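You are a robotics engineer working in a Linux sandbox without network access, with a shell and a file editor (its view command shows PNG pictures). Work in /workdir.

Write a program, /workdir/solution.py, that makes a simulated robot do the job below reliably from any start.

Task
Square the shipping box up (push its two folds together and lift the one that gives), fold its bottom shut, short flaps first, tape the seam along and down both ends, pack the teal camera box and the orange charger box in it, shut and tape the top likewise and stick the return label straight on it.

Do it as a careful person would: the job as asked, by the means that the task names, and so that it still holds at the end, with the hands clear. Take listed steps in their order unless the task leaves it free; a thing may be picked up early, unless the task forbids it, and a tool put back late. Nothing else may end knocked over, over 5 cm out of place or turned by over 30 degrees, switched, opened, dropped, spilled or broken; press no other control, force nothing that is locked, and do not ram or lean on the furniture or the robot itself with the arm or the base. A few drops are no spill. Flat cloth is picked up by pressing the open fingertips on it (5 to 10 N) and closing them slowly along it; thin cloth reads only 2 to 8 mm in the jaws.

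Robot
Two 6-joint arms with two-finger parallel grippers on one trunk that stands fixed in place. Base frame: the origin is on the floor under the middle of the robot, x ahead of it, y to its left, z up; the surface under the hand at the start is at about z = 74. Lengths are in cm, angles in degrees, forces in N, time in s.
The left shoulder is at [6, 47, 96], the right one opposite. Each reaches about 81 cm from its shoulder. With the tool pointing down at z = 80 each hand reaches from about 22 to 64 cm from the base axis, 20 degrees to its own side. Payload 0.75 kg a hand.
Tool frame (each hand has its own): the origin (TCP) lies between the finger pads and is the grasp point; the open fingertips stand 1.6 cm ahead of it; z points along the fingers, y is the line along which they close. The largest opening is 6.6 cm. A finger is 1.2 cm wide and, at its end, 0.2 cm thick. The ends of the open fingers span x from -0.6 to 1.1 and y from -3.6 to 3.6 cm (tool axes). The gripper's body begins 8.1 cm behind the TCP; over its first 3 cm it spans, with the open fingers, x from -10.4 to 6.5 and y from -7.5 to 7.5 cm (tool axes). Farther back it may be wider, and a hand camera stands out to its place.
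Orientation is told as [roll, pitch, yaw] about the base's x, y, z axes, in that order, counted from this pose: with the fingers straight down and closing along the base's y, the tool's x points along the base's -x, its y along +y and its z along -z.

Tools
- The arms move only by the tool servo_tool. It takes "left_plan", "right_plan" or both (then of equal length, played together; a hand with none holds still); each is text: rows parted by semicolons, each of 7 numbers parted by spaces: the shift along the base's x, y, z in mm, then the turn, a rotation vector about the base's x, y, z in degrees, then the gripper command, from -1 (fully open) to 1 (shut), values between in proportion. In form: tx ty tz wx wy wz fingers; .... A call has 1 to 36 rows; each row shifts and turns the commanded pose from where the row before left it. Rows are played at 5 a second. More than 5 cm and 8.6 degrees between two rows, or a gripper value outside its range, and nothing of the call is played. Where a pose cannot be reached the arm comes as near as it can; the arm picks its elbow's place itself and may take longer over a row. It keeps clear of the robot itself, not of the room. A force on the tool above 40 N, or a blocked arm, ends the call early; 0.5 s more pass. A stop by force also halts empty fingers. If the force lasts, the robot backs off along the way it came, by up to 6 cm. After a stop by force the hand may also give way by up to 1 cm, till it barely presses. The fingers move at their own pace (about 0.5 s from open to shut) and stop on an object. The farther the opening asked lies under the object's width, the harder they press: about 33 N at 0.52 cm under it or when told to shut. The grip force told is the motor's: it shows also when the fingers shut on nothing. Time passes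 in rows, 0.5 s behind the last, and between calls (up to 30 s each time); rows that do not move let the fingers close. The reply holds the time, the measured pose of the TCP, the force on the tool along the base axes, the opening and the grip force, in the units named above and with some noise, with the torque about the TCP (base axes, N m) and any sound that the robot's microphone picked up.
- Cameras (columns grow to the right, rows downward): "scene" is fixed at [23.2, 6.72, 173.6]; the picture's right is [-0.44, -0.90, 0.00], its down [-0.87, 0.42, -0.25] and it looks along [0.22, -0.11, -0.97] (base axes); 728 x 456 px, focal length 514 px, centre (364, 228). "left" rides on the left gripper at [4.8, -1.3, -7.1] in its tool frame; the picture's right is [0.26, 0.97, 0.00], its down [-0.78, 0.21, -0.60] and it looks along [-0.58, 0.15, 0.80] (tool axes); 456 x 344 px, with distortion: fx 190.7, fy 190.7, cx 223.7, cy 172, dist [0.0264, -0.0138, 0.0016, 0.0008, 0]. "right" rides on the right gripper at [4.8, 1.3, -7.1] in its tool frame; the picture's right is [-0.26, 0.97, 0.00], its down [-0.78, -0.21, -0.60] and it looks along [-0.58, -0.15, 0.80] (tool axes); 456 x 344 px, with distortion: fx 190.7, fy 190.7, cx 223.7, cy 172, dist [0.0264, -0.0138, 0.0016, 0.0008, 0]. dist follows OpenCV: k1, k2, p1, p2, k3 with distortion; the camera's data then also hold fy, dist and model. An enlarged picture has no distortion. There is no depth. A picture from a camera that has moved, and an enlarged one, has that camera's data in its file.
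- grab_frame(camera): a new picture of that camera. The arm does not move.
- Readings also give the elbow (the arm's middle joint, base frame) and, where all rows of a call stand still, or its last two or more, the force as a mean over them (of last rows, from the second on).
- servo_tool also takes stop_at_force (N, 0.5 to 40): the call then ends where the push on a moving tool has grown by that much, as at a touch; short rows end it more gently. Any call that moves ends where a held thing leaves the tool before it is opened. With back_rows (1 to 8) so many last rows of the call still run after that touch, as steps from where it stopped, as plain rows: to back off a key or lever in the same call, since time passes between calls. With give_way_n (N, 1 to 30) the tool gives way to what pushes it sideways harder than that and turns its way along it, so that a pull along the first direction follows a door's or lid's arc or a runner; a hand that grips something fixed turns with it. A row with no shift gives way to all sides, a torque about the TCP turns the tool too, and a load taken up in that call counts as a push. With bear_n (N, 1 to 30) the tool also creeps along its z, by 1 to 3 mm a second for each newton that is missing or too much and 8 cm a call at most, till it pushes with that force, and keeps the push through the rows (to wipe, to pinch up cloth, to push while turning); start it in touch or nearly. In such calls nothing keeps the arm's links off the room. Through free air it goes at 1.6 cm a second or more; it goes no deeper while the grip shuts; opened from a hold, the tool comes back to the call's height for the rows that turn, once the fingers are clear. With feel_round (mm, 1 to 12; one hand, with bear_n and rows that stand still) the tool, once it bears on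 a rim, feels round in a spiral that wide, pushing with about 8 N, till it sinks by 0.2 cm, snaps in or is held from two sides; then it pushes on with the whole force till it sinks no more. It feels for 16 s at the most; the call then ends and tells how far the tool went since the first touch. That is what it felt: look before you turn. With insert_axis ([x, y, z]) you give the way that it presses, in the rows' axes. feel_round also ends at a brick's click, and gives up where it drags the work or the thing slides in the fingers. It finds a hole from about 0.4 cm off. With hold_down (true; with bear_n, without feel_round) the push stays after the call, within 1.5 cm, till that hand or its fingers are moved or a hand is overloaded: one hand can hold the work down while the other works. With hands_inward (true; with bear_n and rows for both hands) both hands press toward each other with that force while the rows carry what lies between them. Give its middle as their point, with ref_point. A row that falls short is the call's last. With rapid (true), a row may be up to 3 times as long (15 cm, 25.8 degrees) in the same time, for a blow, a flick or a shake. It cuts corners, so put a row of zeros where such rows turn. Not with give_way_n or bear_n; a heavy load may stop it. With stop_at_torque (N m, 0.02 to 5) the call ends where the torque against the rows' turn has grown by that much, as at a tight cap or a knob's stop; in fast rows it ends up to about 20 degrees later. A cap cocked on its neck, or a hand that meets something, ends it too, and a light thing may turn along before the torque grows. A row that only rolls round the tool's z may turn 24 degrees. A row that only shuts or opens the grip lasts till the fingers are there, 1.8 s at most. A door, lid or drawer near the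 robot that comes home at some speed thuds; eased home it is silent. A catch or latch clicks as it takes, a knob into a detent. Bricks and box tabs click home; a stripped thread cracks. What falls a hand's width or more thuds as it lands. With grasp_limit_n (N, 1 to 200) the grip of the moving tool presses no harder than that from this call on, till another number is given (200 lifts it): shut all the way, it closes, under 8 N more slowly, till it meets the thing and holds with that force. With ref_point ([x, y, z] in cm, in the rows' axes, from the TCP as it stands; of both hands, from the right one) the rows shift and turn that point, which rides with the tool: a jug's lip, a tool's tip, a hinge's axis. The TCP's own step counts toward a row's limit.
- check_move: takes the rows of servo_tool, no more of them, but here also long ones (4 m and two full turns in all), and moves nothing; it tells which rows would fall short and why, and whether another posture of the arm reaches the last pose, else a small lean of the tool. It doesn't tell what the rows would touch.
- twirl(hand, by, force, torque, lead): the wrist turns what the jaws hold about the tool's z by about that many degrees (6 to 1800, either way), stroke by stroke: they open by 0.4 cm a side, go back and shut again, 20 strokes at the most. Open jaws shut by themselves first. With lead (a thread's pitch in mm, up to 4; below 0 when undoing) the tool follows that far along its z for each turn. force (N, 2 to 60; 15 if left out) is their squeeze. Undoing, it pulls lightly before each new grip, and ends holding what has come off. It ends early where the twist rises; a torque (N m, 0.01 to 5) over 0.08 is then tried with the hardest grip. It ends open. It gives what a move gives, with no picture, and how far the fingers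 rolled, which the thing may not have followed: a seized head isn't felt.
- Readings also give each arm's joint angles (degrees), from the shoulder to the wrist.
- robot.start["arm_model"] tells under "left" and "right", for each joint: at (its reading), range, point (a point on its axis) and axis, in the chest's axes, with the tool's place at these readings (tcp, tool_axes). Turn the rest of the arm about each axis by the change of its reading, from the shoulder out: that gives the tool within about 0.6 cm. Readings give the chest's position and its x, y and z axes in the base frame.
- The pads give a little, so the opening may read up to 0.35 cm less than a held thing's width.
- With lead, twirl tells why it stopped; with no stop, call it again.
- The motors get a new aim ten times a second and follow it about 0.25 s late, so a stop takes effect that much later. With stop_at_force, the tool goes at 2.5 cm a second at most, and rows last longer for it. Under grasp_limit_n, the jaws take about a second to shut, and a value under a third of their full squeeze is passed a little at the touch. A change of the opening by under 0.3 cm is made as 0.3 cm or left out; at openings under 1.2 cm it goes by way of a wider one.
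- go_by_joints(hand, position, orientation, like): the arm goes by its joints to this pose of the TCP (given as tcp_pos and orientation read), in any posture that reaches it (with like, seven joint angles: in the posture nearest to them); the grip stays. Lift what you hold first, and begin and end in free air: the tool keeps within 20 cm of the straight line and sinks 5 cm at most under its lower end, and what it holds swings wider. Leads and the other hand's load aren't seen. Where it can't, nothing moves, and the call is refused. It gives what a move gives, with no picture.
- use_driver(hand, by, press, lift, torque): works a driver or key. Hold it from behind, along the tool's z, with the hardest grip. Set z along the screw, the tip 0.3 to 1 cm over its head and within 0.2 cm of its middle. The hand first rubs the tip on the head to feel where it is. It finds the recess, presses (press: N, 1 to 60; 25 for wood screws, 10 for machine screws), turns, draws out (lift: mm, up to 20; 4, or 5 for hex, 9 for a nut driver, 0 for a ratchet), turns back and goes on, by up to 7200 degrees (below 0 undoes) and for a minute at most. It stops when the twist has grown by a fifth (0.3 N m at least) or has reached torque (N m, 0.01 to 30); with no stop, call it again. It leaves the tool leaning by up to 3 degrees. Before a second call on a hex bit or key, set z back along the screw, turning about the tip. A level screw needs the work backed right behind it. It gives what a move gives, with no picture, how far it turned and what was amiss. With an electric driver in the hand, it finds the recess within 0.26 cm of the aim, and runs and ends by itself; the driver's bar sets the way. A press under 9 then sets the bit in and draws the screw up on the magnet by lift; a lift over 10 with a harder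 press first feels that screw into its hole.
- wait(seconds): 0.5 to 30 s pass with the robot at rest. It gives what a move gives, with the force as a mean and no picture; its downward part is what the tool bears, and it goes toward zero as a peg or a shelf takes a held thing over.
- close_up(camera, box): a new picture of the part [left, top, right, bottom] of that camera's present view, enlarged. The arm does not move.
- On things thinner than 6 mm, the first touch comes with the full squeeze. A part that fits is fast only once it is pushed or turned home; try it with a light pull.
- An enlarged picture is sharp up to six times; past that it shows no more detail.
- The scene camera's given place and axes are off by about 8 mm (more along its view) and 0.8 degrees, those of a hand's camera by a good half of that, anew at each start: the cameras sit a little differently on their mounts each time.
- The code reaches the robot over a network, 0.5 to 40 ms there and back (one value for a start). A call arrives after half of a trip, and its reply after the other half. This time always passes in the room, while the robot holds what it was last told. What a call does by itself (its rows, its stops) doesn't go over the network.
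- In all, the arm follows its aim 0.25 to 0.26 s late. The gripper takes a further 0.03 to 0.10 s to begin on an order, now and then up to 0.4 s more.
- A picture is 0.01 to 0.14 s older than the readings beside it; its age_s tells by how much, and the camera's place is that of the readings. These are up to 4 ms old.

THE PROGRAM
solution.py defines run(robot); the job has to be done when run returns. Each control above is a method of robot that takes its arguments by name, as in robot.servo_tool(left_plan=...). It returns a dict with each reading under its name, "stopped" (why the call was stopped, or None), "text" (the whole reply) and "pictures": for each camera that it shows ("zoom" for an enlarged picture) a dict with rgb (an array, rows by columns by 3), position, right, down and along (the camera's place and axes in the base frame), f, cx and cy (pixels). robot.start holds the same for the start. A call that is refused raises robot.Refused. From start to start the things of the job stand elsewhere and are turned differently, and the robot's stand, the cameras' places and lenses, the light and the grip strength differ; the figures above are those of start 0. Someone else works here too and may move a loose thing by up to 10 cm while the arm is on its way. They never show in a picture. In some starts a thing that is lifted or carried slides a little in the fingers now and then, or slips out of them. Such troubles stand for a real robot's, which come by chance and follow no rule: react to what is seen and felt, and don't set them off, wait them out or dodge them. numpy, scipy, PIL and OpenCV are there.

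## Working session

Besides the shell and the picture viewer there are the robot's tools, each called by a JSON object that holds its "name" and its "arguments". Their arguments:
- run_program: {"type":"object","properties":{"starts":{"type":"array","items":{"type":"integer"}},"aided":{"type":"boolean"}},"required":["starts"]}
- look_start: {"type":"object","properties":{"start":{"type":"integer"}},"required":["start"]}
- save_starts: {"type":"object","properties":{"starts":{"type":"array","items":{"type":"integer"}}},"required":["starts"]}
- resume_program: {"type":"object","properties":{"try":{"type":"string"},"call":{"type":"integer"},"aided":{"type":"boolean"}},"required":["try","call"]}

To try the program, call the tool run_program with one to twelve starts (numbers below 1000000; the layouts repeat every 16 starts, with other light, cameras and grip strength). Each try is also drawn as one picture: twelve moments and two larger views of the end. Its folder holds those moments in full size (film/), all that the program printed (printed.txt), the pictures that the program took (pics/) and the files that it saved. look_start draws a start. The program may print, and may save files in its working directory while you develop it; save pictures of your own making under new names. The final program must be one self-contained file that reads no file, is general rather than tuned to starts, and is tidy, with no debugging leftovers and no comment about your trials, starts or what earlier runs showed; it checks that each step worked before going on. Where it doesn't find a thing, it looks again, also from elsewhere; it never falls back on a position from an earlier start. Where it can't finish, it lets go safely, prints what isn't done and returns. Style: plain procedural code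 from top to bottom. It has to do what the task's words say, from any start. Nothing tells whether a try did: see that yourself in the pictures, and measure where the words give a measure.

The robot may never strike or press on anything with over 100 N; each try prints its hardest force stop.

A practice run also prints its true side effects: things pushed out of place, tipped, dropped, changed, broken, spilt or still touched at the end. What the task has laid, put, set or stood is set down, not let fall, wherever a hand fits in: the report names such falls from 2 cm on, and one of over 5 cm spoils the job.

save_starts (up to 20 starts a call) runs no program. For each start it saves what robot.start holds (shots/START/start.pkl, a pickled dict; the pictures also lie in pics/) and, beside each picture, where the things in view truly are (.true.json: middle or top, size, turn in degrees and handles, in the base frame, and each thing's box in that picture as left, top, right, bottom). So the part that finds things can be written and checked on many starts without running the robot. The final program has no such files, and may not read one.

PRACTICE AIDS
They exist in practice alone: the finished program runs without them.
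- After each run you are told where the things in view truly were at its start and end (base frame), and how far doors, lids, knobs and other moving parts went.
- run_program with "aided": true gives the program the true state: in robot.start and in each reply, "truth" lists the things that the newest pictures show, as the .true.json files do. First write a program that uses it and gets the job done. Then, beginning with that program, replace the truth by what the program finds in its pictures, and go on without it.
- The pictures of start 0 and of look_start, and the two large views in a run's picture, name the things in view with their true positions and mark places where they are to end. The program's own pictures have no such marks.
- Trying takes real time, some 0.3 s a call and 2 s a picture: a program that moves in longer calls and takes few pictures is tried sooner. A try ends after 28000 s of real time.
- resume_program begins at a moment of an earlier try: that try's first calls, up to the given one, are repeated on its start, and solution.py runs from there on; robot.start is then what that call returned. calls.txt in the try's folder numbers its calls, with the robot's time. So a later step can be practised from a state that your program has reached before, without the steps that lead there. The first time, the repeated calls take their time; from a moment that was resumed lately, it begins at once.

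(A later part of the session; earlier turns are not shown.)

```bash
cd /workdir; cat dev/vision.py; cat dev/fit.py
```

```text
LEAFLET = np.array([72., -12., 87.])        # the back of the table, where the leaflet stands
FACING = np.array([-.81, 0, .59])
VIEWS = ((40, 12, 118, -165), (34, 44, 114, 75), (42, 42, 112, -105), (42, 0, 104, 30), (38, 8, 96, -150), (38, 16, 96, 0))


# ---------------------------------------------------------------- cameras

def turned(vector):
    return Rotation.from_rotvec(vector, degrees=True).as_matrix()


def camera_of(picture):
    return np.array(picture['position'], float), np.column_stack([picture['right'], picture['down'], picture['along']])


def placed(shot, offset, mount):
    """A camera's true place and axes, given the errors of its arm's joint readings and of its mount."""
    eye, axes = shot['told']
    eye, axes = eye + axes @ mount[:3], axes @ turned(mount[3:])
    if shot['camera'] == 'scene':
        return eye, axes
    true, read = (chain(shot['camera'], shot['arms'][shot['camera']][0] + error)[2:] for error in (offset, 0))
    m = true[1] @ read[1].T
    return true[0] + m @ (eye - read[0]), m @ axes


def project(shot, points):
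    """The pixels and the depths of these points."""
    d = (points - shot['eye']) @ shot['axes']
    return d[..., :2] / np.maximum(d[..., 2:], 1.) * shot['f'] + shot['middle'], d[..., 2]


def rays(shot, pixels):
    return np.column_stack([(pixels - shot['middle']) / shot['f'], np.ones(len(pixels))]) @ shot['axes'].T


def as_shot(camera, picture, told):
    shot = dict(camera=camera, told=told, rgb=picture['rgb'], f=picture['f'], middle=np.array([picture['cx'], picture['cy']]) - .5)
    shot['arms'] = {hand: (joints(hand) - S['offset'][hand], S['now'][hand + '_width']) for hand in HANDS}
    shot['eye'], shot['axes'] = placed(shot, S['offset'].get(camera), S['mount'][camera])
    return shot


def look(camera, point, radius):
    """An enlarged picture of what lies within radius of this point; None where the camera doesn't face it."""
    whole = S['cameras'][camera]
    eye, axes = camera_of(whole)
    if camera in HANDS:
        (pos, m), (first_pos, first_m) = reading(camera), reading(camera, S['first'])
        eye, axes = pos + m @ first_m.T @ (eye - first_pos), m @ first_m.T @ axes
    pixel, depth = project(as_shot(camera, whole, (eye, axes)), point)
    size = np.array(whole['rgb'].shape[1::-1])
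    if depth < 5 or (pixel < 0).any() or (pixel > size).any():
        return None
    half = size * np.clip(radius * whole['f'] / depth / size[1], 1 / 12, .5)
    pixel = np.clip(pixel, half, size - half)
    picture = call('close_up', camera=camera, box=[int(k) for k in np.round([*(pixel - half), *(pixel + half)])])['pictures']['zoom']
    return dict(as_shot(camera, picture, camera_of(picture)), scale=picture['f'] / depth)


def aimed(way, roll, aside=12):
    """Tool axes that put what lies this way into the part of the hand's picture that is clear of the fingers."""
    return turn(way, roll) @ tool(way, y=Z) @ turn(Y, aside)


def peer(hand, point, vantage=HOME):
    """From high up, turn a hand's camera toward this point."""
    park(hand)
    now = S['joints'][hand]
    wrist = chain(hand, np.append(vantage, now[3:]))[0][3]
    choices = [q for roll in range(0, 360, 20) for axes in [aimed(point - wrist, roll, 4)]
               for q in solve(hand, wrist + WRIST * axes[:, 2], axes) if slack(q) > 8]
    q = min(choices, key=lambda q: np.abs(q - now).sum() + 100 * (q[4] * now[4] < 0 or abs(q[3] - now[3]) > 100))
    swing(hand, q)
    glide(**{hand: q})


# ---------------------------------------------------------------- calibration

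def on_leaflet(shot, size=(880, 640), scale=10):
    """The picture in grey, the picture as if taken square to the leaflet, and the mapping from the second to the first."""
    across = unit(np.cross(Z, FACING))
    down = np.cross(across, FACING)
    lens = np.array([[shot['f'], 0, shot['middle'][0]], [0, shot['f'], shot['middle'][1]], [0, 0, 1]])
    corner = LEAFLET - (across * size[0] + down * size[1]) / 2 / scale
    mapping = lens @ shot['axes'].T @ np.column_stack([across / scale, down / scale, corner - shot['eye']])
    grey = cv2.cvtColor(shot['rgb'], cv2.COLOR_RGB2GRAY)
    return grey, cv2.warpPerspective(grey, mapping, size, flags=cv2.INTER_CUBIC | cv2.WARP_INVERSE_MAP), mapping


def detail(grey):
    smooth = cv2.GaussianBlur(grey.astype(np.float32), (0, 0), 1)
    fine = smooth - cv2.GaussianBlur(smooth, (0, 0), 6)
    return np.clip(128 + 50 * fine / np.sqrt(cv2.GaussianBlur(fine * fine, (0, 0), 10) + 20), 0, 255).astype(np.uint8)


def match_leaflet(shots):
    """Find the same points of the leaflet in the pictures: gives the best picture and (other, its pixels, the other's)."""
    greys, flats, mappings = zip(*map(on_leaflet, shots))
    features = [cv2.SIFT_create(1500).detectAndCompute(flat, None) for flat in flats]

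    def pair(i, j):
        if i == j or min(len(features[i][0]), len(features[j][0])) < 20:
            return None, []
        good = [a for a, b in cv2.BFMatcher().knnMatch(features[i][1], features[j][1], 2) if a.distance < .8 * b.distance]
        if len(good) < 20:
            return None, []
        here = np.float32([features[i][0][k.queryIdx].pt for k in good])
        mapping, fits = cv2.findHomography(here, np.float32([features[j][0][k.trainIdx].pt for k in good]), cv2.RANSAC, 2.5)
        return mapping, here[fits[:, 0] > 0]
    richest = sorted((i for i, shot in enumerate(shots) if shot['camera'] in HANDS), key=lambda i: -len(features[i][0]))[:4]
    pairs = {i: [pair(i, j) for j in range(len(shots))] for i in richest}
    best = max(pairs, key=lambda i: sum(len(points) ** .5 for _, points in pairs[i]))
    sharp, matches = detail(flats[best]), []
    for j, (mapping, points) in enumerate(pairs[best]):
        if len(points) < 20:
            continue
        mapping = mappings[j] @ mapping
        inside = cv2.fillConvexPoly(np.zeros_like(sharp), cv2.convexHull(points.astype(np.int32)), 1)
        corners = cv2.goodFeaturesToTrack(sharp, 300, .05, 10, mask=inside, blockSize=7)
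        if corners is None or len(corners) < 30:
            continue
        for _ in range(2):
            other = detail(cv2.warpPerspective(greys[j], mapping, sharp.shape[::-1], flags=cv2.INTER_CUBIC | cv2.WARP_INVERSE_MAP))
            moved = cv2.calcOpticalFlowPyrLK(sharp, other, corners, None, winSize=(21, 21), maxLevel=1)[0]
            change, fits = cv2.findHomography(corners, moved, cv2.RANSAC, .8)
            mapping = mapping if change is None else mapping @ change
        kept = corners[fits[:, 0] > 0]
        if len(kept) >= max(30, .4 * len(corners)):
            kept = kept[np.linspace(0, len(kept) - 1, 30).astype(int)]
            matches.append((shots[j], *(cv2.perspectiveTransform(kept, m)[:, 0].astype(float) for m in (mappings[best], mapping))))
    return shots[best], matches


def adjust(first, matches):
    """The errors of the joints' zero points and of the cameras' mounts that make the pictures agree.

    Gives them, with the points seen on the leaflet and the misfit in pixels."""
    shots, cameras = [first] + [match[0] for match in matches], (*HANDS, 'scene')
    spread = np.array([[1.5, 1, 1, 4, 4, 4]] * 2 + [[.3, .3, .7, .4, .4, .4]] * 2 + [[.6, .6, 1.4, .6, .6, .6], [20, 1, 1, 1, 1, 1]]
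                      + [[.08, .08, .08, .15, .15, .2]] * len(shots))

    def misfits(scaled):
        errors = scaled.reshape(-1, 6) * spread
        seen = []
        for shot, play in zip(shots, errors[6:]):
            k = cameras.index(shot['camera'])
            eye, axes = placed(shot, errors[k] + play, errors[2 + k])
            seen.append(dict(shot, eye=eye, axes=axes))
        shift, swing_, tilt = errors[5, :3]
        normal = FACING + swing_ * Y + tilt * np.cross(Y, FACING)
        ways = rays(seen[0], np.concatenate([match[1] for match in matches]))
        points = seen[0]['eye'] + ways * ((LEAFLET + shift * X - seen[0]['eye']) @ normal / (ways @ normal))[:, None]
        return np.array([project(shot, part)[0] - match[2] for shot, part, match in zip(seen[1:], np.split(points, len(matches)), matches)]), points
    scaled = optimize.least_squares(lambda k: np.append(k, misfits(k)[0] / .08), np.zeros(spread.size), method='lm', xtol=1e-4, ftol=1e-4).x
    errors, (misfit, points) = scaled.reshape(-1, 6) * spread, misfits(scaled)
    return dict(zip(HANDS, errors[:2])), dict(zip(cameras, errors[2:5])), points, misfit.std()


def calibrate():
    """Look at the leaflet from many postures, and learn from that where the hands and the cameras truly are."""
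    def facing(hand, x, y, z, roll):
        tip = np.array([x, SIDE[hand] * y, z])
        axes = aimed(LEAFLET - tip, SIDE[hand] * roll)
        return solve(hand, at_tip(tip, axes), axes)[0]
    park(*HANDS)
    shots = [look('scene', LEAFLET, 27)]
    for views in (VIEWS, VIEWS[::-1]):
        for k, (left, right) in enumerate(zip(views, views[::-1])):
            glide(left=facing('left', *left), right=facing('right', *right))
            call('wait', seconds=.5)
            shots += [look(camera, LEAFLET, 27) for camera in (*HANDS, 'scene')[:3 if views != VIEWS and k % 2 else 2]]
        park(*HANDS)
        first, matches = match_leaflet([shot for shot in shots if shot])
        cameras = [first['camera']] + [match[0]['camera'] for match in matches]
        if 'scene' in cameras and min(map(cameras.count, HANDS)) >= 5:
            offsets, mounts, points, misfit = adjust(first, matches)
            if misfit < .6:
                S['offset'], S['mount'], S['leaflet'] = offsets, mounts, points
                for hand in HANDS:
                    S['joints'][hand] = S['joints'][hand] + offsets[hand]
                    S['goal'][hand] = chain(hand, S['joints'][hand])[2:]
                return [dict(shot, **dict(zip(('eye', 'axes'), placed(shot, offsets.get(shot['camera']), mounts[shot['camera']]))))
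                        for shot in shots if shot]
    raise Amiss('the leaflet cannot be made out')
TOLERANCES = (.8, .35, .12)                 # how far from its place an edge still counts, from coarse to fine
SLOPES = 16
FLAT = (0, 0, 0, 0)


# ---------------------------------------------------------------- finding things by their edges

def arms_in(shot):
    """Which pixels the arms cover."""
    covered = np.zeros(shot['rgb'].shape[:2], np.uint8)
    for hand, (q, width) in shot['arms'].items():
        points, _, tcp, axes = chain(hand, q + S['offset'][hand])
        links = [(points[0], points[2], 6, 5), (points[2], points[3], 5, 4.5), (points[3], tcp - 11 * axes[:, 2], 4.5, 4)]
        parts = [((0, side * (width / 2 + .2), TIP), (0, side * (width / 2 + 1.8), -7), .7, 2.2) for side in (1, -1)]
        parts += [((0, -7, -9.5), (0, 7, -9.5), 2.5, 2.5), ((-8.5, 0, -9.5), (5, 0, -8.5), 3, 2.5)]
        for a, b, first, last in links + [(tcp + axes @ a, tcp + axes @ b, *radii) for a, b, *radii in parts]:
            for pixel, depth, radius in zip(*project(shot, np.linspace(a, b, 16)), np.linspace(first, last, 16)):
                if depth > radius + 1:
                    cv2.circle(covered, tuple(map(int, pixel)), int(radius * shot['f'] / depth), 1, -1)
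    covered[[0, -1]] = covered[:, [0, -1]] = 1
    return covered > 0


def prepare(shot):
    """Work out how clearly an edge of each slope passes each pixel, for each tolerance."""
    if 'edges' in shot:
        return
    red, green, blue = np.moveaxis(np.log(shot['rgb'].astype(np.float32) + 15), -1, 0)
    layers = shot['layers'] = np.dstack([(red + green + blue) / 3, red - blue, green - (red + blue) / 2])
    y, x = np.mgrid[-9:10, -9:10]
    strengths = []
    for k in range(SLOPES):
        a = 180 * k / SLOPES
        along, across = x * cos(a) + y * sin(a), y * cos(a) - x * sin(a)
        kernel = across * np.exp(-across ** 2 / 2.4 - along ** 2 / 28)
        strengths.append(np.linalg.norm(cv2.filter2D(layers, -1, kernel / np.abs(kernel).sum()), axis=2))
    shot['covered'], shot['edges'] = arms_in(shot), np.zeros((len(TOLERANCES), *np.shape(strengths)), np.float32)
    grain = np.median(strengths[0][~shot['covered']]) if not shot['covered'].all() else 1.
    for k, strength in enumerate(strengths):
        clear = np.maximum(strength - .7 * strengths[k - SLOPES // 2], 0)
        clear = (clear / (clear + max(4 * grain, .012)) * ~shot['covered']).astype(np.float32)
        for level, tolerance in enumerate(TOLERANCES):
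            size = tolerance * shot['scale']
            wide = cv2.GaussianBlur(cv2.dilate(clear, np.ones((2 * int(.7 * size) + 1,) * 2)), (0, 0), .6 * size)
            shot['edges'][level, k] = (wide - cv2.blur(wide, (int(4 * shot['scale']) + 1,) * 2)) * ~shot['covered']


def pixels_of(shot, points):
    """Rows and columns; what lies outside the picture falls on its rim, which counts as covered."""
    return np.moveaxis(np.clip(np.round(project(shot, points)[0][..., ::-1]), 0, np.array(shot['rgb'].shape[:2]) - 1).astype(int), -1, 0)


def colours(shot, points):
    """Brightness, redness and greenness at these points, on a log scale; nan where they aren't in view."""
    prepare(shot)
    y, x = pixels_of(shot, points)
    return np.where(shot['covered'][y, x, None], np.nan, shot['layers'][y, x])


def outline(faces):
    """Points along the rims of these flat faces, each with the way that its rim runs."""
    points, ways = [], []
    for face in faces:
        for a, b in zip(face, np.roll(face, -1, 0)):
            count = max(round(np.linalg.norm(b - a) / .9), 1)
            points += [a + (b - a) * (k + .5) / count for k in range(count)]
            ways += [unit(b - a)] * count
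    once = np.unique(np.round(points, 1), axis=0, return_index=True)[1]
    return np.array(points)[once], np.array(ways)[once]


def in_sight(points, faces, eye):
    """Which points none of these four-cornered faces hides from this eye."""
    free = np.ones(len(points), bool)
    for face in faces:
        if len(face) == 4:
            a, b = face[1] - face[0], face[3] - face[0]
            into = np.linalg.inv(np.column_stack([a, b, unit(np.cross(a, b))]))
            here, there = (points - face[0]) @ into.T, into @ (eye - face[0])
            behind = here[:, 2] * np.sign(there[2]) < -.1
            crossing = here[:, :2] + (there[:2] - here[:, :2]) * (here[:, 2:] / (here[:, 2:] - there[2] + 1e-9))
            free &= ~(behind & (np.abs(crossing - .5) < .505).all(1))
    return free


def match(shots, shape, c, yaw, level, shifts=np.zeros((1, 3))):
    """How well a shape at c with this yaw meets the pictures' edges at each shift: the mean, the part in view and the sum."""
    faces, points, ways = shape
    m, score, seen, count = turn(Z, yaw), 0., 0., 1e-9
    for shot in shots:
        prepare(shot)
        free = in_sight(points, faces, (shot['eye'] - c) @ m)
        here = c + points[free] @ m.T
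        run = project(shot, here + .1 * ways[free] @ m.T)[0] - project(shot, here)[0]
        slopes = np.round(np.arctan2(run[:, 1], run[:, 0]) * SLOPES / np.pi).astype(int) % SLOPES
        weights = np.minimum(np.linalg.norm(run, axis=1) * 10 / shot['scale'], 1)
        y, x = pixels_of(shot, here + shifts[:, None])
        score, seen, count = score + shot['edges'][level, slopes, y, x] @ weights, seen + ~shot['covered'][y, x] @ weights, count + weights.sum()
    return score / (.75 * seen + .25 * count), seen / count, score - .05 * seen


def grid(reach, step):
    ticks = np.arange(-round(reach / step), round(reach / step) + 1) * step
    return np.array([(x, y, 0) for x in ticks for y in ticks if math.hypot(x, y) < reach + step / 2])


def locate(shots, shape, c, yaw, reach, turns, allowed=None):
    """Where a shape stands, within reach of c and so many degrees of yaw: (c, yaw, how clearly it shows, the part in view)."""
    per_cm = math.degrees(1 / np.linalg.norm(shape[1][:, :2], axis=1).max())

    def search(c, yaw, level, reach, turns):
        step = 1.25 * TOLERANCES[level]
        shifts, yaws = grid(reach, step), yaw + np.linspace(-turns, turns, 2 * round(turns / per_cm / step / 1.3) + 1)
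        table = np.array([match(shots, shape, c, a, level, shifts)[0] for a in yaws])
        if allowed and not level:
            table -= ~allowed(c + shifts)
        while True:
            i, j = np.unravel_index(table.argmax(), table.shape)
            yield c + shifts[j], yaws[i], table[i, j]
            table[np.ix_(np.abs(yaws - yaws[i]) < 2 * per_cm, np.linalg.norm(shifts - shifts[j], axis=1) < 2)] = -1
    rough = search(c, yaw, 0, reach, turns)
    better = sorted((next(search(*next(rough)[:2], 1, 1.3, 1.2 * per_cm)) for _ in range(10)), key=lambda found: -found[2])
    c, yaw, _ = max((next(search(*found[:2], 2, .6, .6 * per_cm)) for found in better[:3]), key=lambda found: found[2])
    score, seen, _ = match(shots, shape, c, yaw, 2)
    return c, yaw, score[0], seen[0]


# ---------------------------------------------------------------- the things' shapes

def shaped(faces, marks=None):
    return (faces, *outline(faces if marks is None else marks))


def slab(x, y, z):
    """The top and the sides of a block that spans these ranges."""
    top = np.array([(x[0], y[0], z[1]), (x[1], y[0], z[1]), (x[1], y[1], z[1]), (x[0], y[1], z[1])], float)
    low = top - (z[1] - z[0]) * Z
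    return [top] + [np.array([top[k - 1], top[k], low[k], low[k - 1]]) for k in range(4)]


def disc(x, y, z, radius):
    return np.array([(x + radius * cos(a), y + radius * sin(a), z) for a in np.arange(0, 360, 55 / radius)])


def carton(wall, near=FLAT, far=FLAT):
    """The box as it lies along x on its front wall: the walls from that one round by +x, then their flaps toward +y and -y."""
    side = 16.1 * (Z * sin(wall) - X * cos(wall))
    corners = np.array([-11.05 * X, 11.05 * X, 11.05 * X + side, -11.05 * X + side]) + .25 * Z
    ends = list(zip(corners, np.roll(corners, -1, 0)))
    faces = [np.array([a + 5.1 * Y, b + 5.1 * Y, b - 5.1 * Y, a - 5.1 * Y]) for a, b in ends]
    for out, angles in ((Y, near), (-Y, far)):
        for (a, b), angle in zip(ends, angles):
            along = unit(b - a)
            a, b, leaf = a + .3 * along + 5.1 * out, b - .3 * along + 5.1 * out, 8 * (out * cos(angle) + np.cross(along, Y) * sin(angle))
            faces.append(np.array([a, b, b + leaf, a + leaf]))
    return faces


def box_faces(rim, wall, flaps):
    """The box's faces as it lies (rim None) or as it stands, about its middle, with its upper rim so high."""
    if rim is None:
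        return carton(wall, flaps)
    faces = carton(wall, flaps)[:12 if rim > 15 else 8]
    return [(face - np.mean(faces[:4], (0, 1))) @ turn(X, 90).T + (rim - 5) * Z for face in faces]


def small_box(length, height):
    return shaped(slab((-length / 2, length / 2), (-2.5, 2.5), (0, height)))


def label_feeder():
    """The label, along x from its free end, on top of its feeder."""
    return shaped(slab((-5.7, 5.7), (-3.8, 3.8), (0, 7.55))[:1] + slab((-2.4, 8.2), (-5.9, 5.9), (0, 7.5)))


def tape_gun():
    """The gun as it lies on its side, its nose toward x."""
    handle = slab((-15.2, -2), (-3.2, -.2), (0, 3))[0]
    return shaped([], [disc(3.7, 1.1, 5.4, 5.4), disc(3.7, 1.1, 5.5, 3.7), disc(14.1, -4.9, 5.6, 1.2), handle])
```

```bash
cd /workdir; cat dev/see.py; cat dev/dbg.py; cat build.py; cat dry.py; cat dev/vt.py; cat l m; cat dev/stub.py
```

```text
BOX, TEAL, ORANGE, LABEL, GUN = 'shipping box', 'teal camera box', 'orange charger box', 'return label', 'tape gun'
CAMERAS = ('scene', *HANDS)
SIZES = {TEAL: (11.5, 5, 4.2), ORANGE: (9, 5, 3.4)}
RADIUS = {BOX: 22, TEAL: 13, ORANGE: 13, LABEL: 14, GUN: 20}


# ---------------------------------------------------------------- where the things are

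def shape_of(name):
    if name == BOX:
        return shaped(box_faces(**S['box']))
    if name in SIZES:
        length, width, height = S['size'][name]
        return shaped(slab((-length / 2, length / 2), (-width / 2, width / 2), (0, height)))
    return label_feeder() if name == LABEL else tape_gun()


def frame(name=BOX):
    """A thing's place on the table, its own level x axis, and the level axis to the right of that."""
    c, yaw = S['at'][name]
    return c, heading(yaw), heading(yaw - 90)


def apart(points, name):
    """How far these points are from a thing's footprint."""
    c, u, v = frame(name)
    middle, half = (1.25, (7, 6)) if name == LABEL else (0, np.array(S['size'][name][:2]) / 2)
    return np.linalg.norm(np.maximum(np.abs((points - c - middle * u) @ np.column_stack([u, v])) - half, 0), axis=-1)


def table_shade(shot):
    if 'shade' not in shot:
        seen = colours(shot, np.array([44, 0, S['table']]) + grid(45, 1.5))
        wood = seen[np.abs(seen[:, 1] - .4) < .2]
        shot['shade'] = np.median(wood, axis=0) if len(wood) else np.array([5, .38, 0])
    return shot['shade']


def coloured(name, shots):
    """A test that tells at which places the top of a small box would show its colour, or the white of glare."""
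    def test(places):
        tops = places[:, None] + grid(1.4, 1.4) + S['size'][name][2] * Z
        votes = np.zeros(len(places), bool)
        for shot in shots:
            light, red, _ = np.moveaxis(colours(shot, tops) - table_shade(shot), -1, 0)
            votes |= (red < -.4 if name == TEAL else (red > .15) | (red > -.45) & (light > .2)).sum(1) >= 3
        others = [other for other in (LABEL, TEAL, ORANGE) if other != name and other in S['found']]
        return votes & np.all([places[:, 0] < S['foot'](places[:, 1])] + [apart(places, other) > 1.5 for other in others], axis=0)
    return test


def read_box(shots, c, yaw):
    """The angles of the box's walls and flaps that suit the pictures best."""
    box = S['box']

    def fit(part, **changed):
        faces = box_faces(**{**box, **changed})
        return sum(match(shots, shaped(faces, faces[part]), c, yaw, level)[2][0] for level in (1, 2))
    near = np.arange(-12, 12.1, 1.5) + box['wall']
    box['wall'] = max(near[near > 2], key=lambda a: fit(slice(None), wall=a))
    for k in (0, 2, 1, 3) if box['rim'] else (2,):
        def bent(a):
            return fit(slice(4 + k, 5 + k), flaps=(*box['flaps'][:k], a, *box['flaps'][k + 1:]))
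        if k % 2 == 0 or min(box['flaps'][::2]) < 70:
            box['flaps'] = (*box['flaps'][:k], max(range(-111, 150 if k % 2 else 105, 3), key=bent), *box['flaps'][k + 1:])


def find(name, shots, reach, turns, angles=False):
    """Look for a thing in these pictures, near where it should be; tells whether it shows clearly."""
    before = dict(S['box'])
    for wall in (before['wall'], 5, 30, 60, 90) if angles and not before['rim'] else (before['wall'],):
        S['box'] = dict(before, wall=wall)
        c, yaw, clear, seen = locate(shots, shape_of(name), *S['at'][name], reach, turns, coloured(name, shots) if name in SIZES else None)
        for _ in range(2 * angles):
            read_box(shots, c, yaw)
            c, yaw, clear, seen = locate(shots, shape_of(name), c, yaw, 1, 2)
        if clear > (.17 if name == BOX else .22) and seen * len(shots) > .55:
            S['at'][name] = c, yaw
            S['found'].add(name)
            return True
    S['box'] = before
    return False


def views(point, radius, cameras, free):
    """Ever more pictures of a place: by these cameras, by the others, then by the free hands from other places."""
    shots = []
    for k, group in enumerate((cameras, [camera for camera in CAMERAS if camera not in cameras], ('scene', *free), ('scene', *free))):
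        for hand in free * (k > 1):
            peer(hand, point, (HOME, INWARD)[k - 2])
        if set(group) & set(free):
            call('wait', seconds=.5)
        shots += filter(None, [look(camera, point, radius + 4 * k) for camera in group])
        if group and shots:
            yield shots


def see(name, cameras=('scene',), free=(), reach=11.5, turns=25, angles=False):
    """Find a thing anew; those of the cameras that ride on free hands are first turned toward it."""
    point = S['at'][name][0] + Z * ((S['box']['rim'] or S['box']['wall'] / 12) * .8 if name == BOX else 4)
    if name == BOX and not S['box']['rim']:
        point = point - 8 * frame()[1] * cos(S['box']['wall'])
    for hand in free:
        if hand in cameras:
            peer(hand, point)
    if not any(find(name, shots, reach, turns, angles) for shots in views(point, RADIUS[name], cameras, free)):
        raise Amiss('the %s is not to be seen' % name)
    return frame(name)


def see_box(free=HANDS, cameras=CAMERAS, **expected):
    """Find the box and how its walls and flaps stand, beginning from what is expected."""
    S['box'].update(expected)
    return see(BOX, cameras, free, angles=True)


def still_there(name, *cameras):
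    """Make sure that a thing has not been moved while the arms were on their way."""
    c, yaw = S['at'][name]
    see(name, cameras or ('scene',), turns=90 if name in SIZES else 25)
    if np.linalg.norm(S['at'][name][0] - c) > (1.2 if name == BOX else .7) or abs(wrap(S['at'][name][1] - yaw, 180)) > 5:
        raise Amiss('the %s has been moved' % name)


def table_edge(shots, c, out):
    """How far along this direction from the base axis the table's edge lies, as seen from c on."""
    offsets = np.arange(2, 45, .3)
    points = c + offsets[:, None, None] * out + np.arange(-20, 20.1)[:, None] * np.cross(out, Z)
    woody = [np.exp(-(((colours(shot, points) - table_shade(shot)) / [.7, .14, .1]) ** 2).sum(-1)) for shot in shots]
    step = np.nansum([wood[:-4] - wood[4:] for wood in woody], axis=(0, 2))
    if step.max() < 10:
        raise Amiss("the table's edge is not to be seen")
    return c @ out + offsets[step.argmax() + 2]


def survey():
    """Learn the cameras' and the arms' errors, and find the table, the flat box, the small boxes and the label."""
    earlier = calibrate()
    plane = np.linalg.lstsq(S['leaflet'] * [0, 1, 1] + X, S['leaflet'][:, 0], rcond=None)[0]
    S.update(table=74., found=set(), size=dict(SIZES), box=dict(rim=None, wall=3.2, flaps=FLAT),
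             foot=np.poly1d([plane[1], plane[0] + 74 * plane[2]]))
    left, middle = np.array([46, 18, 74.]), np.array([45, -11, 74.])
    S['at'] = {BOX: (middle, 90), LABEL: (left + 12 * X, 0), TEAL: (left - 5 * X, 0), ORANGE: (left - 7 * X, 0),
               GUN: (np.array([47, -51, 74.]), 10)}
    peer('left', left)
    peer('right', middle)
    call('wait', seconds=.5)
    shots = list(filter(None, [look(*view) for view in (('scene', left, 27), ('left', left, 29), ('scene', middle, 27), ('right', middle, 29))]))
    for name, reach, turns in ((BOX, 18, 35), (LABEL, 20, 40), (TEAL, 24, 90), (ORANGE, 24, 90)):
        if not find(name, shots, reach, turns):
            see(name, CAMERAS, HANDS, reach, turns)
    S['near'], S['far left'] = -table_edge(shots, np.array([40, 0, 74.]), -X), table_edge(shots, left + 6 * X, Y)
    nudges = (grid(.45, .15)[:, None] + np.arange(-1.3, 1.31, .1)[:, None] * Z).reshape(-1, 3)
    best = {name: nudges[match(shots + earlier, shape_of(name), *S['at'][name], 2, nudges)[2].argmax()] for name in S['found']}
    S['table'] += np.median([nudge[2] for nudge in best.values()])
    for name, (c, yaw) in S['at'].items():
        S['at'][name] = np.append((c + best.get(name, 0))[:2], S['table']), yaw
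# ---- development helpers
import json, pickle, os, builtins, time
np.set_printoptions(precision=2, suppress=True, linewidth=200)
D = {'n': 0, 'verbose': True}
def print(*a, **k):
    with open('log.txt', 'a') as f: builtins.print(*a, file=f, **k)
_call = call
def call(name, **kw):
    r = _call(name, **kw); D['n'] += 1; D['last'] = r
    if 'truth' in r: D['truth'] = {t['name']: t for t in r['truth']}; D.setdefault('all', {}).update(D['truth'])
    if 'left_tcp_pos' in r:
        with open('data.jsonl', 'a') as f:
            f.write(json.dumps({'n': D['n'], 'name': name, 'kw': {k: v for k, v in kw.items() if 'plan' not in k}, 'aim': {h: [S['aim'][h][0].tolist(), S['aim'][h][1].tolist()] for h in HANDS},
                                'goal': {h: [np.array(S['goal'][h][0]).tolist(), S['goal'][h][1].tolist()] for h in HANDS}, 'r': {k: v for k, v in r.items() if k not in ('pictures',)}})+'\n')
        for l in r['text'].split('\n'):
            if l and not l.startswith(('left_', 'right_', 'left joints', 'right joints', 'chest', 'clock', 'stops so', 'heard: rip')): print(f"[{D['n']}] >>", l[:170])
    if name == 'grab_frame': cv2.imwrite(f"p{D['n']:03d}_{kw['camera'][0]}.png", r['pictures'][kw['camera']]['rgb'][..., ::-1])
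    return r
if 'look' in globals():
    _look = look
    def look(camera, point, radius):
        shot = _look(camera, point, radius)
        if shot:
            nm = f"p{D['n']:03d}_z{camera[0]}"; cv2.imwrite(nm+'.png', shot['rgb'][..., ::-1])
            pickle.dump(({k: v for k, v in shot.items() if k != 'rgb'}, dict(truth=D.get('truth'), all=D.get('all'), tag=D.get('tag'), point=point, joints={h: joints(h) for h in HANDS}, width={h: S['now'][h+'_width'] for h in HANDS}, shoulder=S['shoulder'])), open(nm+'.pkl', 'wb'))
        return shot
def f1(v, n=1): return ' '.join(f'{x:.{n}f}' for x in v)
def show(hands=HANDS, tag=''):
    r = S['now']
    for h in ([hands] if isinstance(hands, str) else hands):
        p, R = pose(h); c, Rc = S['goal'][h]
        print(f"[{D['n']}]{tag} {h[0].upper()} p={f1(p)} e={f1(p-c)} eR={f1(turn_between(Rc, R), 0)} F={f1(r[h+'_contact_force'], 0)} w={r[h+'_width']}")
def truth(): return D.get('truth', {})
def tr(tag=''):
    T = truth(); s = ''
    if 'shipping box' in T:
        t = T['shipping box']; s += f"c={f1(t['centre'])} yaw={t['yaw']:.0f} tilt={t['tilt']}"
    ab = {'left': 'L', 'right': 'R', 'front': 'F', 'back': 'K', 'wall': 'w', 'top': 't', 'bottom': 'b', 'flap': ''}
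    s += ' '+' '.join(sorted((''.join(ab[w] for w in n.split()[2:])[::-1]+f"={t['now']:.0f}") for n, t in T.items() if 'now' in t and abs(t['now']) >= .5))
    print(f"[{D['n']}] T{tag}", s)
def mark(tag='end'):
    pickle.dump(({k: v for k, v in S.items() if k not in ('robot', 'cameras')}, {k: v for k, v in D.items() if k != 'last'}), open(f'state_{tag}.pkl', 'wb'))
    print('MARK', tag, D['n'], 't=', S['now']['clock'])
def init(robot):
    if RESUME:
        s, d = pickle.load(open(RESUME, 'rb')); S.update(s); D.update(d); S['robot'] = robot; S['cameras'] = pickle.load(open(D['cameras'], 'rb'))
        if 'truth' in robot.start: D['truth'] = {t['name']: t for t in robot.start['truth']}
    else:
        begin(robot); D['cameras'] = os.path.abspath('cameras.pkl'); pickle.dump(S['cameras'], open('cameras.pkl', 'wb')); D['truth'] = {t['name']: t for t in robot.start.get('truth', [])}
def sync():
    park(*HANDS)
def snap(cam='scene'): return call('grab_frame', camera=cam)['pictures'][cam]
import re
_m = re.search(r'start(\d+)', os.getcwd()); START = int(_m.group(1)) if _m else 0; VAR = START//16
def boxframe():
    t = truth()['shipping box inside']; u = -heading(t['yaw']); v = np.cross(u, Z)
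    return np.array([*t['top'][:2], 74.])+4.5*v, u, v
def _dump(tag):
    pickle.dump(({k: v for k, v in S.items() if k not in ('robot', 'cameras', 'now')} | {'now': {k: v for k, v in S['now'].items() if k not in ('pictures', 'truth')}},
                 {k: v for k, v in D.items() if k != 'last'}), open(f'state_{tag}.pkl', 'wb'))
def _after(f):
    def g(*a, **k):
        r = f(*a, **k); _dump(D['n'])
        if ('out of reach' in r['text'] or 'passed its limit' in r['text']) and D.get('strict', True): show(); raise Abort()
        return r
    return g
move = _after(move)
_touch = touch
def touch(h, *a, **k):
    n = D['n']; q = _touch(h, *a, **k); print('  touch', h, D['n']-n, None if q is None else f1(q, 2), f1(force(h), 0)); return q
def best(hand, tips, z, pref=0, **k):
    R = tool(z, **k); tips = np.reshape(tips, (-1, 3))
    return max((R, R@np.diag([-1, -1, 1])), key=lambda R: min(posture(hand, [(at_tip(t, R), R) for t in tips])[1], 15)-R[2, 0]*20)
def press(h, d, force, step=.3, n=14):
    for k in range(n):
        r = shift(h, d*step)
        if -np.array(r[h+'_contact_force'])@d > force or r['stopped']: break
    show(h, ' press')
def ang(n): return truth().get('shipping box '+n, {}).get('now')
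def check(h, poses):
    p, R = S['aim'][h]; rows = []
    for q, Rq in poses:
        rows.append(' '.join('%.2f' % x for x in (*(10*(q-p)), *turn_between(R, Rq), S['grip'][h]))); p, R = q, Rq
    r = _call('check_move', **{h+'_plan': ';'.join(rows)}); D['n'] += 1
    return r['text']

class Abort(Exception): pass
def run(robot):
    try: exp(robot)
    except Abort: print('ABORT')
    except Exception:
        import traceback; print('\n'.join(l.strip()[:150] for l in traceback.format_exc().split('\n')[-9:] if l.strip() and '^' not in l and '~' not in l))
def gun(tag=''):
    t = truth().get('red tape gun')
    if not t: print('no gun'); return
    p, R = pose('right'); c = np.array(t['centre']); h = np.array(t['handles'][0])
    print(f"[{D['n']}] GUN{tag} c={f1(c)} yaw={t['yaw']} tilt={t['tilt']} in tool: h={f1(R.T@(h-p))} c-h={f1(R.T@(c-h))} w={S['now']['right_width']} g={S['now']['right_grasp_force']}")
def look_pose(h, eye, target, rolls=range(0, 360, 20)):
    s = 1 if h == 'right' else -1
    C = tool([-.58, -.15*s, .8], x=[-.26*s, .97, 0]); best = None
    for r in rolls:
        d = unit(np.array(target)-eye); R = turn(d, r)@tool(d, y=Z)@C.T
        p = eye-R@[4.8, 1.3*s, -7.1]; q, sl = posture(h, [(p, R)])
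        low = min((p+R@k)[2] for k in ([-10.4, 0, -8], [6.5, 0, -8], [0, 7.5, -8], [0, -7.5, -8], [0, 3.6, 1.6], [0, -3.6, 1.6]))
        sc = min(sl, 15)+min(low-78, 0)*5-abs(wrap(r))*.03
        if best is None or sc > best[0]: best = (sc, p, R)
    return best[1:]
def peek(c,m,tag=''):
    T=S['now']['right_wrist_torque']; P,phi,pry=true_roller(c,m); b=truth().get('shipping box',{}); R=pose('right')[1]
    psi=math.degrees(math.atan2(R[:,1]@-m,R[2,1]))-pry
    print(f"[{D['n']}] {tag} true", f1(P), 'Tz=%.2f psi=%.0f phi=%.1f pry=%.0f w=%.2f'%(T@R[:,2],psi,phi,pry,S['now']['right_width']), f1(b.get('centre',[])[:2]), ang('front bottom flap') or ang('front top flap'), S['now'].get('heard') or '')
def true_roller(c,m):
    snap(); t=truth().get('red tape gun'); p,R=pose('right')
    if not t: return np.zeros(3),0,0
    cc=np.array(t['centre']); d=R.T@(cc-np.array(t['handles'][0])); a=unit([d[0],0,d[2]]); G=tool(a,y=Y); pry=math.degrees(math.asin(d[1]/np.linalg.norm(d)))-10.25
    G=R@turn(G[:,0],-pry)@G; P=cc+G@[0,-5,14]-c; v=np.cross(m,Z)
    return np.array([P@m,P@v,P[2]]), math.degrees(math.atan2(d[0],d[2])), pry
def lab():
    snap(); t=truth().get('return label'); b=D['all']['shipping box']; u=-heading(b['yaw']); u=u*np.sign(u@heading(150)); v=np.cross(u,Z); F=np.array([u,v,Z]); o=np.array(b['centre'])+8.15*v+5.3*Z
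    print(f"[{D['n']}] label", t and (f1(F@(t['centre']-o)),t['yaw'],t['tilt'],t['foot_top_z']), b['centre'], b['yaw'], S['now'].get('heard') or '')
#!/usr/bin/env python3
"""build.py exp.py [try tag]  -> solution.py = libs + dbg + exp ; prints try and call for resume_program"""
import sys,re,pickle,glob,os
exp=open(sys.argv[1]).read(); res='None'
if len(sys.argv)>2:
    d=sorted(glob.glob(f'runs/{sys.argv[2]}*'))[0]; f=os.path.abspath(f"{d}/state_{sys.argv[3] if len(sys.argv)>3 else 'end'}.pkl")
    print('RESUME',d.split('/')[1],'call',pickle.load(open(f,'rb'))[1]['n']); res=repr(f)
libs=re.search(r'#LIBS (.*)',exp); libs=libs.group(1).split() if libs else ['core']
open('solution.py','w').write("\n\n".join(open(f'dev/{l}.py').read() for l in libs+['dbg'])+'\nRESUME='+res+'\n'+exp)
compile(open('solution.py').read(),'solution.py','exec')
#!/usr/bin/env python3
"""dry.py START : kinematic dry run of solution.py (no physics)"""
import sys,os,pickle,json,copy,runpy,shutil,numpy as np
from scipy.spatial.transform import Rotation as Rot
st=int(sys.argv[1]); d=f'/tmp/dry_start{st}'; shutil.rmtree(d,ignore_errors=True); os.makedirs(d)
start=pickle.load(open(f'/workdir/shots/{st%16}/start.pkl','rb'))
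T=json.load(open(f'/workdir/shots/{st%16}/pics/000_scene.true.json')); start['truth']=T if isinstance(T,list) else T['things']
os.chdir(d); ns={}; exec(compile(open('/workdir/solution.py').read(),'solution.py','exec'),ns)
S=ns['S']; H=('left','right')
G=np.array([[x,y,z] for x in(-10.4,0,6.5) for y in(-2,2) for z in(-8.1,-11.1)]+[[x,y,z] for x in(-2,2) for y in(-7.5,-4,4,7.5) for z in(-8.1,-11.1)]+[[0,0,-15],[0,0,-20],[0,0,-4],[0,0,0]])
class R:
    class Refused(Exception): pass
    def __init__(s): s.start=start; s.q=None; s.n=0; s.t=0; s.w={h:6.6 for h in H}; s.said=set()
    def setup(s):
        if s.q is None:
            s.q={h:np.delete(np.array(S['now'][h+'_joint angles'],float),2) for h in H}; s.p={h:copy.deepcopy(S['aim'][h]) for h in H}; s.n=ns['D']['n']
        s.n+=1
    def warn(s,k,m):
        if (s.n,k) not in s.said: s.said.add((s.n,k)); ns['print'](f'  !![{s.n}]',k,m)
    def pts(s,h):
        P,_,t,m=ns['chain'](h,s.q[h]); return t+G@m.T, np.linspace(P[2],P[3],7)
    def chk(s,h):
        g,f=s.pts(h); g2,f2=s.pts('left' if h=='right' else 'right')
        if g[:-2,2].min()<74.8: s.warn(h+' table',round(g[:-2,2].min(),1))
        a=np.vstack([g,f])
        _,_,t,m=ns['chain'](h,s.q[h]); low=min((t+m@[0,k*s.w[h]/2,1.6])[2] for k in(1,-1))
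        if low<73.6: s.warn(h+' tips',round(low,1))
        if ((a[:,0]<17)&(a[:,2]<85)).any(): s.warn(h+' body','')
        dd=np.linalg.norm(a[:,None]-np.vstack([g2,f2])[None],axis=-1).min()
        if dd<4: s.warn(h+' other arm',round(dd,1))
    def reply(s,text=''):
        r={'clock':s.t,'heard':'rip','stopped':None,'text':text,'truth':start['truth']}
        for h in H:
            _,_,p,m=ns['chain'](h,s.q[h]); F=np.zeros(3)
            r.update({h+'_tcp_pos':p.tolist(),h+'_orientation':Rot.from_matrix(m@ns['DOWN']).as_euler('xyz',degrees=True).tolist(),h+'_contact_force':F.tolist(),h+'_mean force':F.tolist(),h+'_wrist_torque':[0,0,0],h+'_width':s.w[h],h+'_grasp_force':0,h+'_joint angles':np.insert(s.q[h],2,0).tolist()})
        return r
    def servo_tool(s,**k):
        s.setup(); rows={h:np.array([[float(x) for x in r.split()] for r in k[h+'_plan'].split(';')]) for h in H if h+'_plan' in k}
        for i in range(len(list(rows.values())[0])):
            s.t+=.2
            for h,r in rows.items():
                p,m=s.p[h]; s.p[h]=(p+r[i,:3]/10,Rot.from_rotvec(r[i,3:6],degrees=True).as_matrix()@m); s.w[h]=3.3*(1-r[i,6])
                q=ns['solve'](h,*s.p[h],s.q[h])
                if ns['slack'](q)<0: s.warn(h+' LIMIT',(i,None if q is None else q.round()))
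                if q is not None:
                    if np.abs(q-s.q[h]).max()>35: s.warn(h+' fast',(i,q.round()))
                    s.q[h]=q
                s.chk(h)
        s.t+=.5; return s.reply()
    def go_by_joints(s,hand,position,orientation,like):
        s.setup(); m=Rot.from_euler('xyz',orientation,degrees=True).as_matrix()@ns['DOWN']; s.p[hand]=(np.array(position),m)
        q0=s.q[hand]; q=ns['solve'](hand,np.array(position),m,np.delete(np.array(like),2))
        if ns['slack'](q)<0: s.warn(hand+' LIMIT',q)
        for a in np.linspace(0,1,12): s.q[hand]=q0+(q-q0)*a; s.chk(hand)
        s.t+=2; return s.reply()
    def wait(s,seconds): s.setup(); s.t+=seconds; return s.reply()
    def grab_frame(s,camera): s.setup(); return {'text':'','stopped':None,'pictures':{camera:start['pictures'][camera]}}
    def close_up(s,camera,box): s.setup(); return {'text':'','stopped':None,'pictures':{'zoom':start['pictures'][camera]}}
    def check_move(s,**k): s.setup(); return {'text':''}
ns['_touch']=lambda h,way=-ns['Z'],reach=4,step=.25: (ns['shift'](h,way*1.2),S['goal'][h][0])[1]
if ns['RESUME']: start['truth']=list(pickle.load(open(ns['RESUME'],'rb'))[1]['truth'].values())
if 'see_lying' in ns:
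    ns['see_lying']=lambda:(np.array([43,-2,74.]),-ns['heading'](-84),np.cross(-ns['heading'](-84),ns['Z'])); SS=eval(os.environ.get('SS','[(42,-11,174)]')); ns['see_standing']=lambda:(lambda x,y,h:(np.array([x,y,74.]),ns['heading'](h),ns['heading'](h-90)))(*(SS.pop(0) if len(SS)>1 else SS[-1]))
r=R(); _i=ns['init']
def init2(rb): _i(rb); r.setup(); r.n-=1
ns['init']=init2; ns['run'](r)
L=open('log.txt').read().split('\n'); print('\n'.join(l[:200] for l in L if len(sys.argv)>2 or not l.startswith(('[','  touch')))); print('dry t=',round(r.t))
import sys,glob,json,pickle,time,os
for _f in ('core','vision','fit'): exec(open(f'/workdir/dev/{_f}.py').read())
np.set_printoptions(precision=2,suppress=True,linewidth=200)
TABLE=74.
def load(f):
    f=f[:-4]; s,m=pickle.load(open(f+'.pkl','rb')); s['rgb']=cv2.imread(f+'.png')[...,::-1].copy(); S['shoulder']=m['shoulder']
    s.setdefault('arms',{h:(m['joints'][h],m['width'][h]) for h in HANDS}); s.setdefault('scale',s['f']/project(s,np.array(m['point']))[1]); s['meta']=m; s['file']=f; return s
def shots_of(d,tag=None):
    fs=sorted(glob.glob(d+'/p*_z*.pkl'),key=lambda f:int(os.path.basename(f)[1:].split('_')[0]))
    return [load(f) for f in fs if tag is None or pickle.load(open(f,'rb'))[1]['tag']==tag]
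def dirs(run): return sorted(glob.glob(f'/workdir/runs/{run}_start*'),key=lambda d:int(d.split('start')[1]))
def alltruth(d):
    T={}
    for f in sorted(glob.glob(d+'/p*_z*.pkl')): T.update(pickle.load(open(f,'rb'))[1]['all'] or {})
    return T
def draw(shot,items,name,mask=True):
    im=shot['rgb'][...,::-1].copy()
    if mask: prepare(shot); im[shot['covered']]=im[shot['covered']]//2+np.uint8([0,60,0])
    for shape,c,yaw,col in items:
        m=turn(Z,yaw); free=in_sight(shape[1],shape[0],(shot['eye']-c)@m)
        for p in project(shot,c+shape[1][free]@m.T)[0]: cv2.circle(im,(int(round(p[0])),int(round(p[1]))),1,col,-1)
    cv2.imwrite(f'/tmp/{name}.png',im); return f'/tmp/{name}.png'
def montage(fs,cols,sc): os.system(f'cd /workdir; FLIP=0 python3 mont.py pics/m.png {cols} {sc} '+' '.join(fs))
#!/bin/bash
for d in /workdir/runs/$1*; do echo "== $(basename $d)"; cut -c1-${2:-200} $d/log.txt | tail -n +${3:-1}; tail -12 $d/printed.txt; done
#!/bin/bash
# m RUN cols scale [pattern]  -> pics/m.png
rm -f /workdir/pics/m.png; d=$(ls -d /workdir/runs/$1* | head -1); python3 /workdir/mont.py /workdir/pics/m.png $2 $3 $(ls $d/${4:-p[0-9]*}.png)
TABLE = 74.
def see_lying():
    snap(); tr(); t = truth()['shipping box']; u = -heading(t['yaw'])
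    return np.array([*t['centre'][:2], TABLE]), u, np.cross(u, Z)
def see_wall():
    return ang('left wall')
def see_standing():
    snap(); tr(); T = truth(); t = T['shipping box']; u = -heading(t['yaw'])
    u = u*np.sign(u@heading(150)); v = np.cross(u, Z); front = np.array(t['centre'])
    side = np.sign((np.array(T.get('shipping box inside', D['all']['shipping box inside'])['top'])-front)@v)
    mid = front+8.15*side*v
    if 'shipping box back wall' in T: mid = (front+T['shipping box back wall']['centre'])/2
    return np.array([*mid[:2], TABLE]), u, v


def see_gun():
    t = D.get('all', {}).get('red tape gun') or {'centre': [49.7, -45.2, 76.9], 'yaw': 17}
    return np.array(t['centre']), heading(t['yaw'])
def gun_in_hand(look=True):
    if look: snap()
    if 'red tape gun' not in truth(): snap('right')
    if 'red tape gun' not in truth(): snap('left')
    if 'red tape gun' not in truth(): print('gun unseen'); return D.setdefault('inhand', (turn(Y, -60)@[0, -3.3, 20.5], turn(Y, -60)))
    t = truth()['red tape gun']; p, R = pose('right'); c = np.array(t['centre']); d = R.T@(c-np.array(t['handles'][0]))
    s = S['gun_side']; a = unit([d[0], 0, d[2]]); G = tool(a, y=s*Y); pry = math.degrees(math.asin(s*d[1]/np.linalg.norm(d)))-10.25
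    G = turn(G[:, 0], -pry)@G; rol = R.T@(c-p)+G@[0, -5, 14]
    print(f"[{D['n']}] gun phi={math.degrees(math.atan2(s*d[0], d[2])):.0f} pry={pry:.0f} h={f1(R.T@(np.array(t['handles'][0])-p))} roller={f1(p+R@rol)} w={S['now']['right_width']} F={f1(force('right'), 0)}")
    D['inhand'] = rol, G
    return rol, G
SIZE = {'teal camera box': (11.5, 5, 4.2), 'orange charger box': (9, 5, 3.4)}
def see_item(name):
    snap(); t = D['all'][name]
    return np.array([*t['centre'][:2], TABLE]), heading(t['yaw'])


def see_label():
    snap(); t = D['all']['return label']
    return np.array(t['centre']), np.cross(Z, heading(t['yaw']))
```

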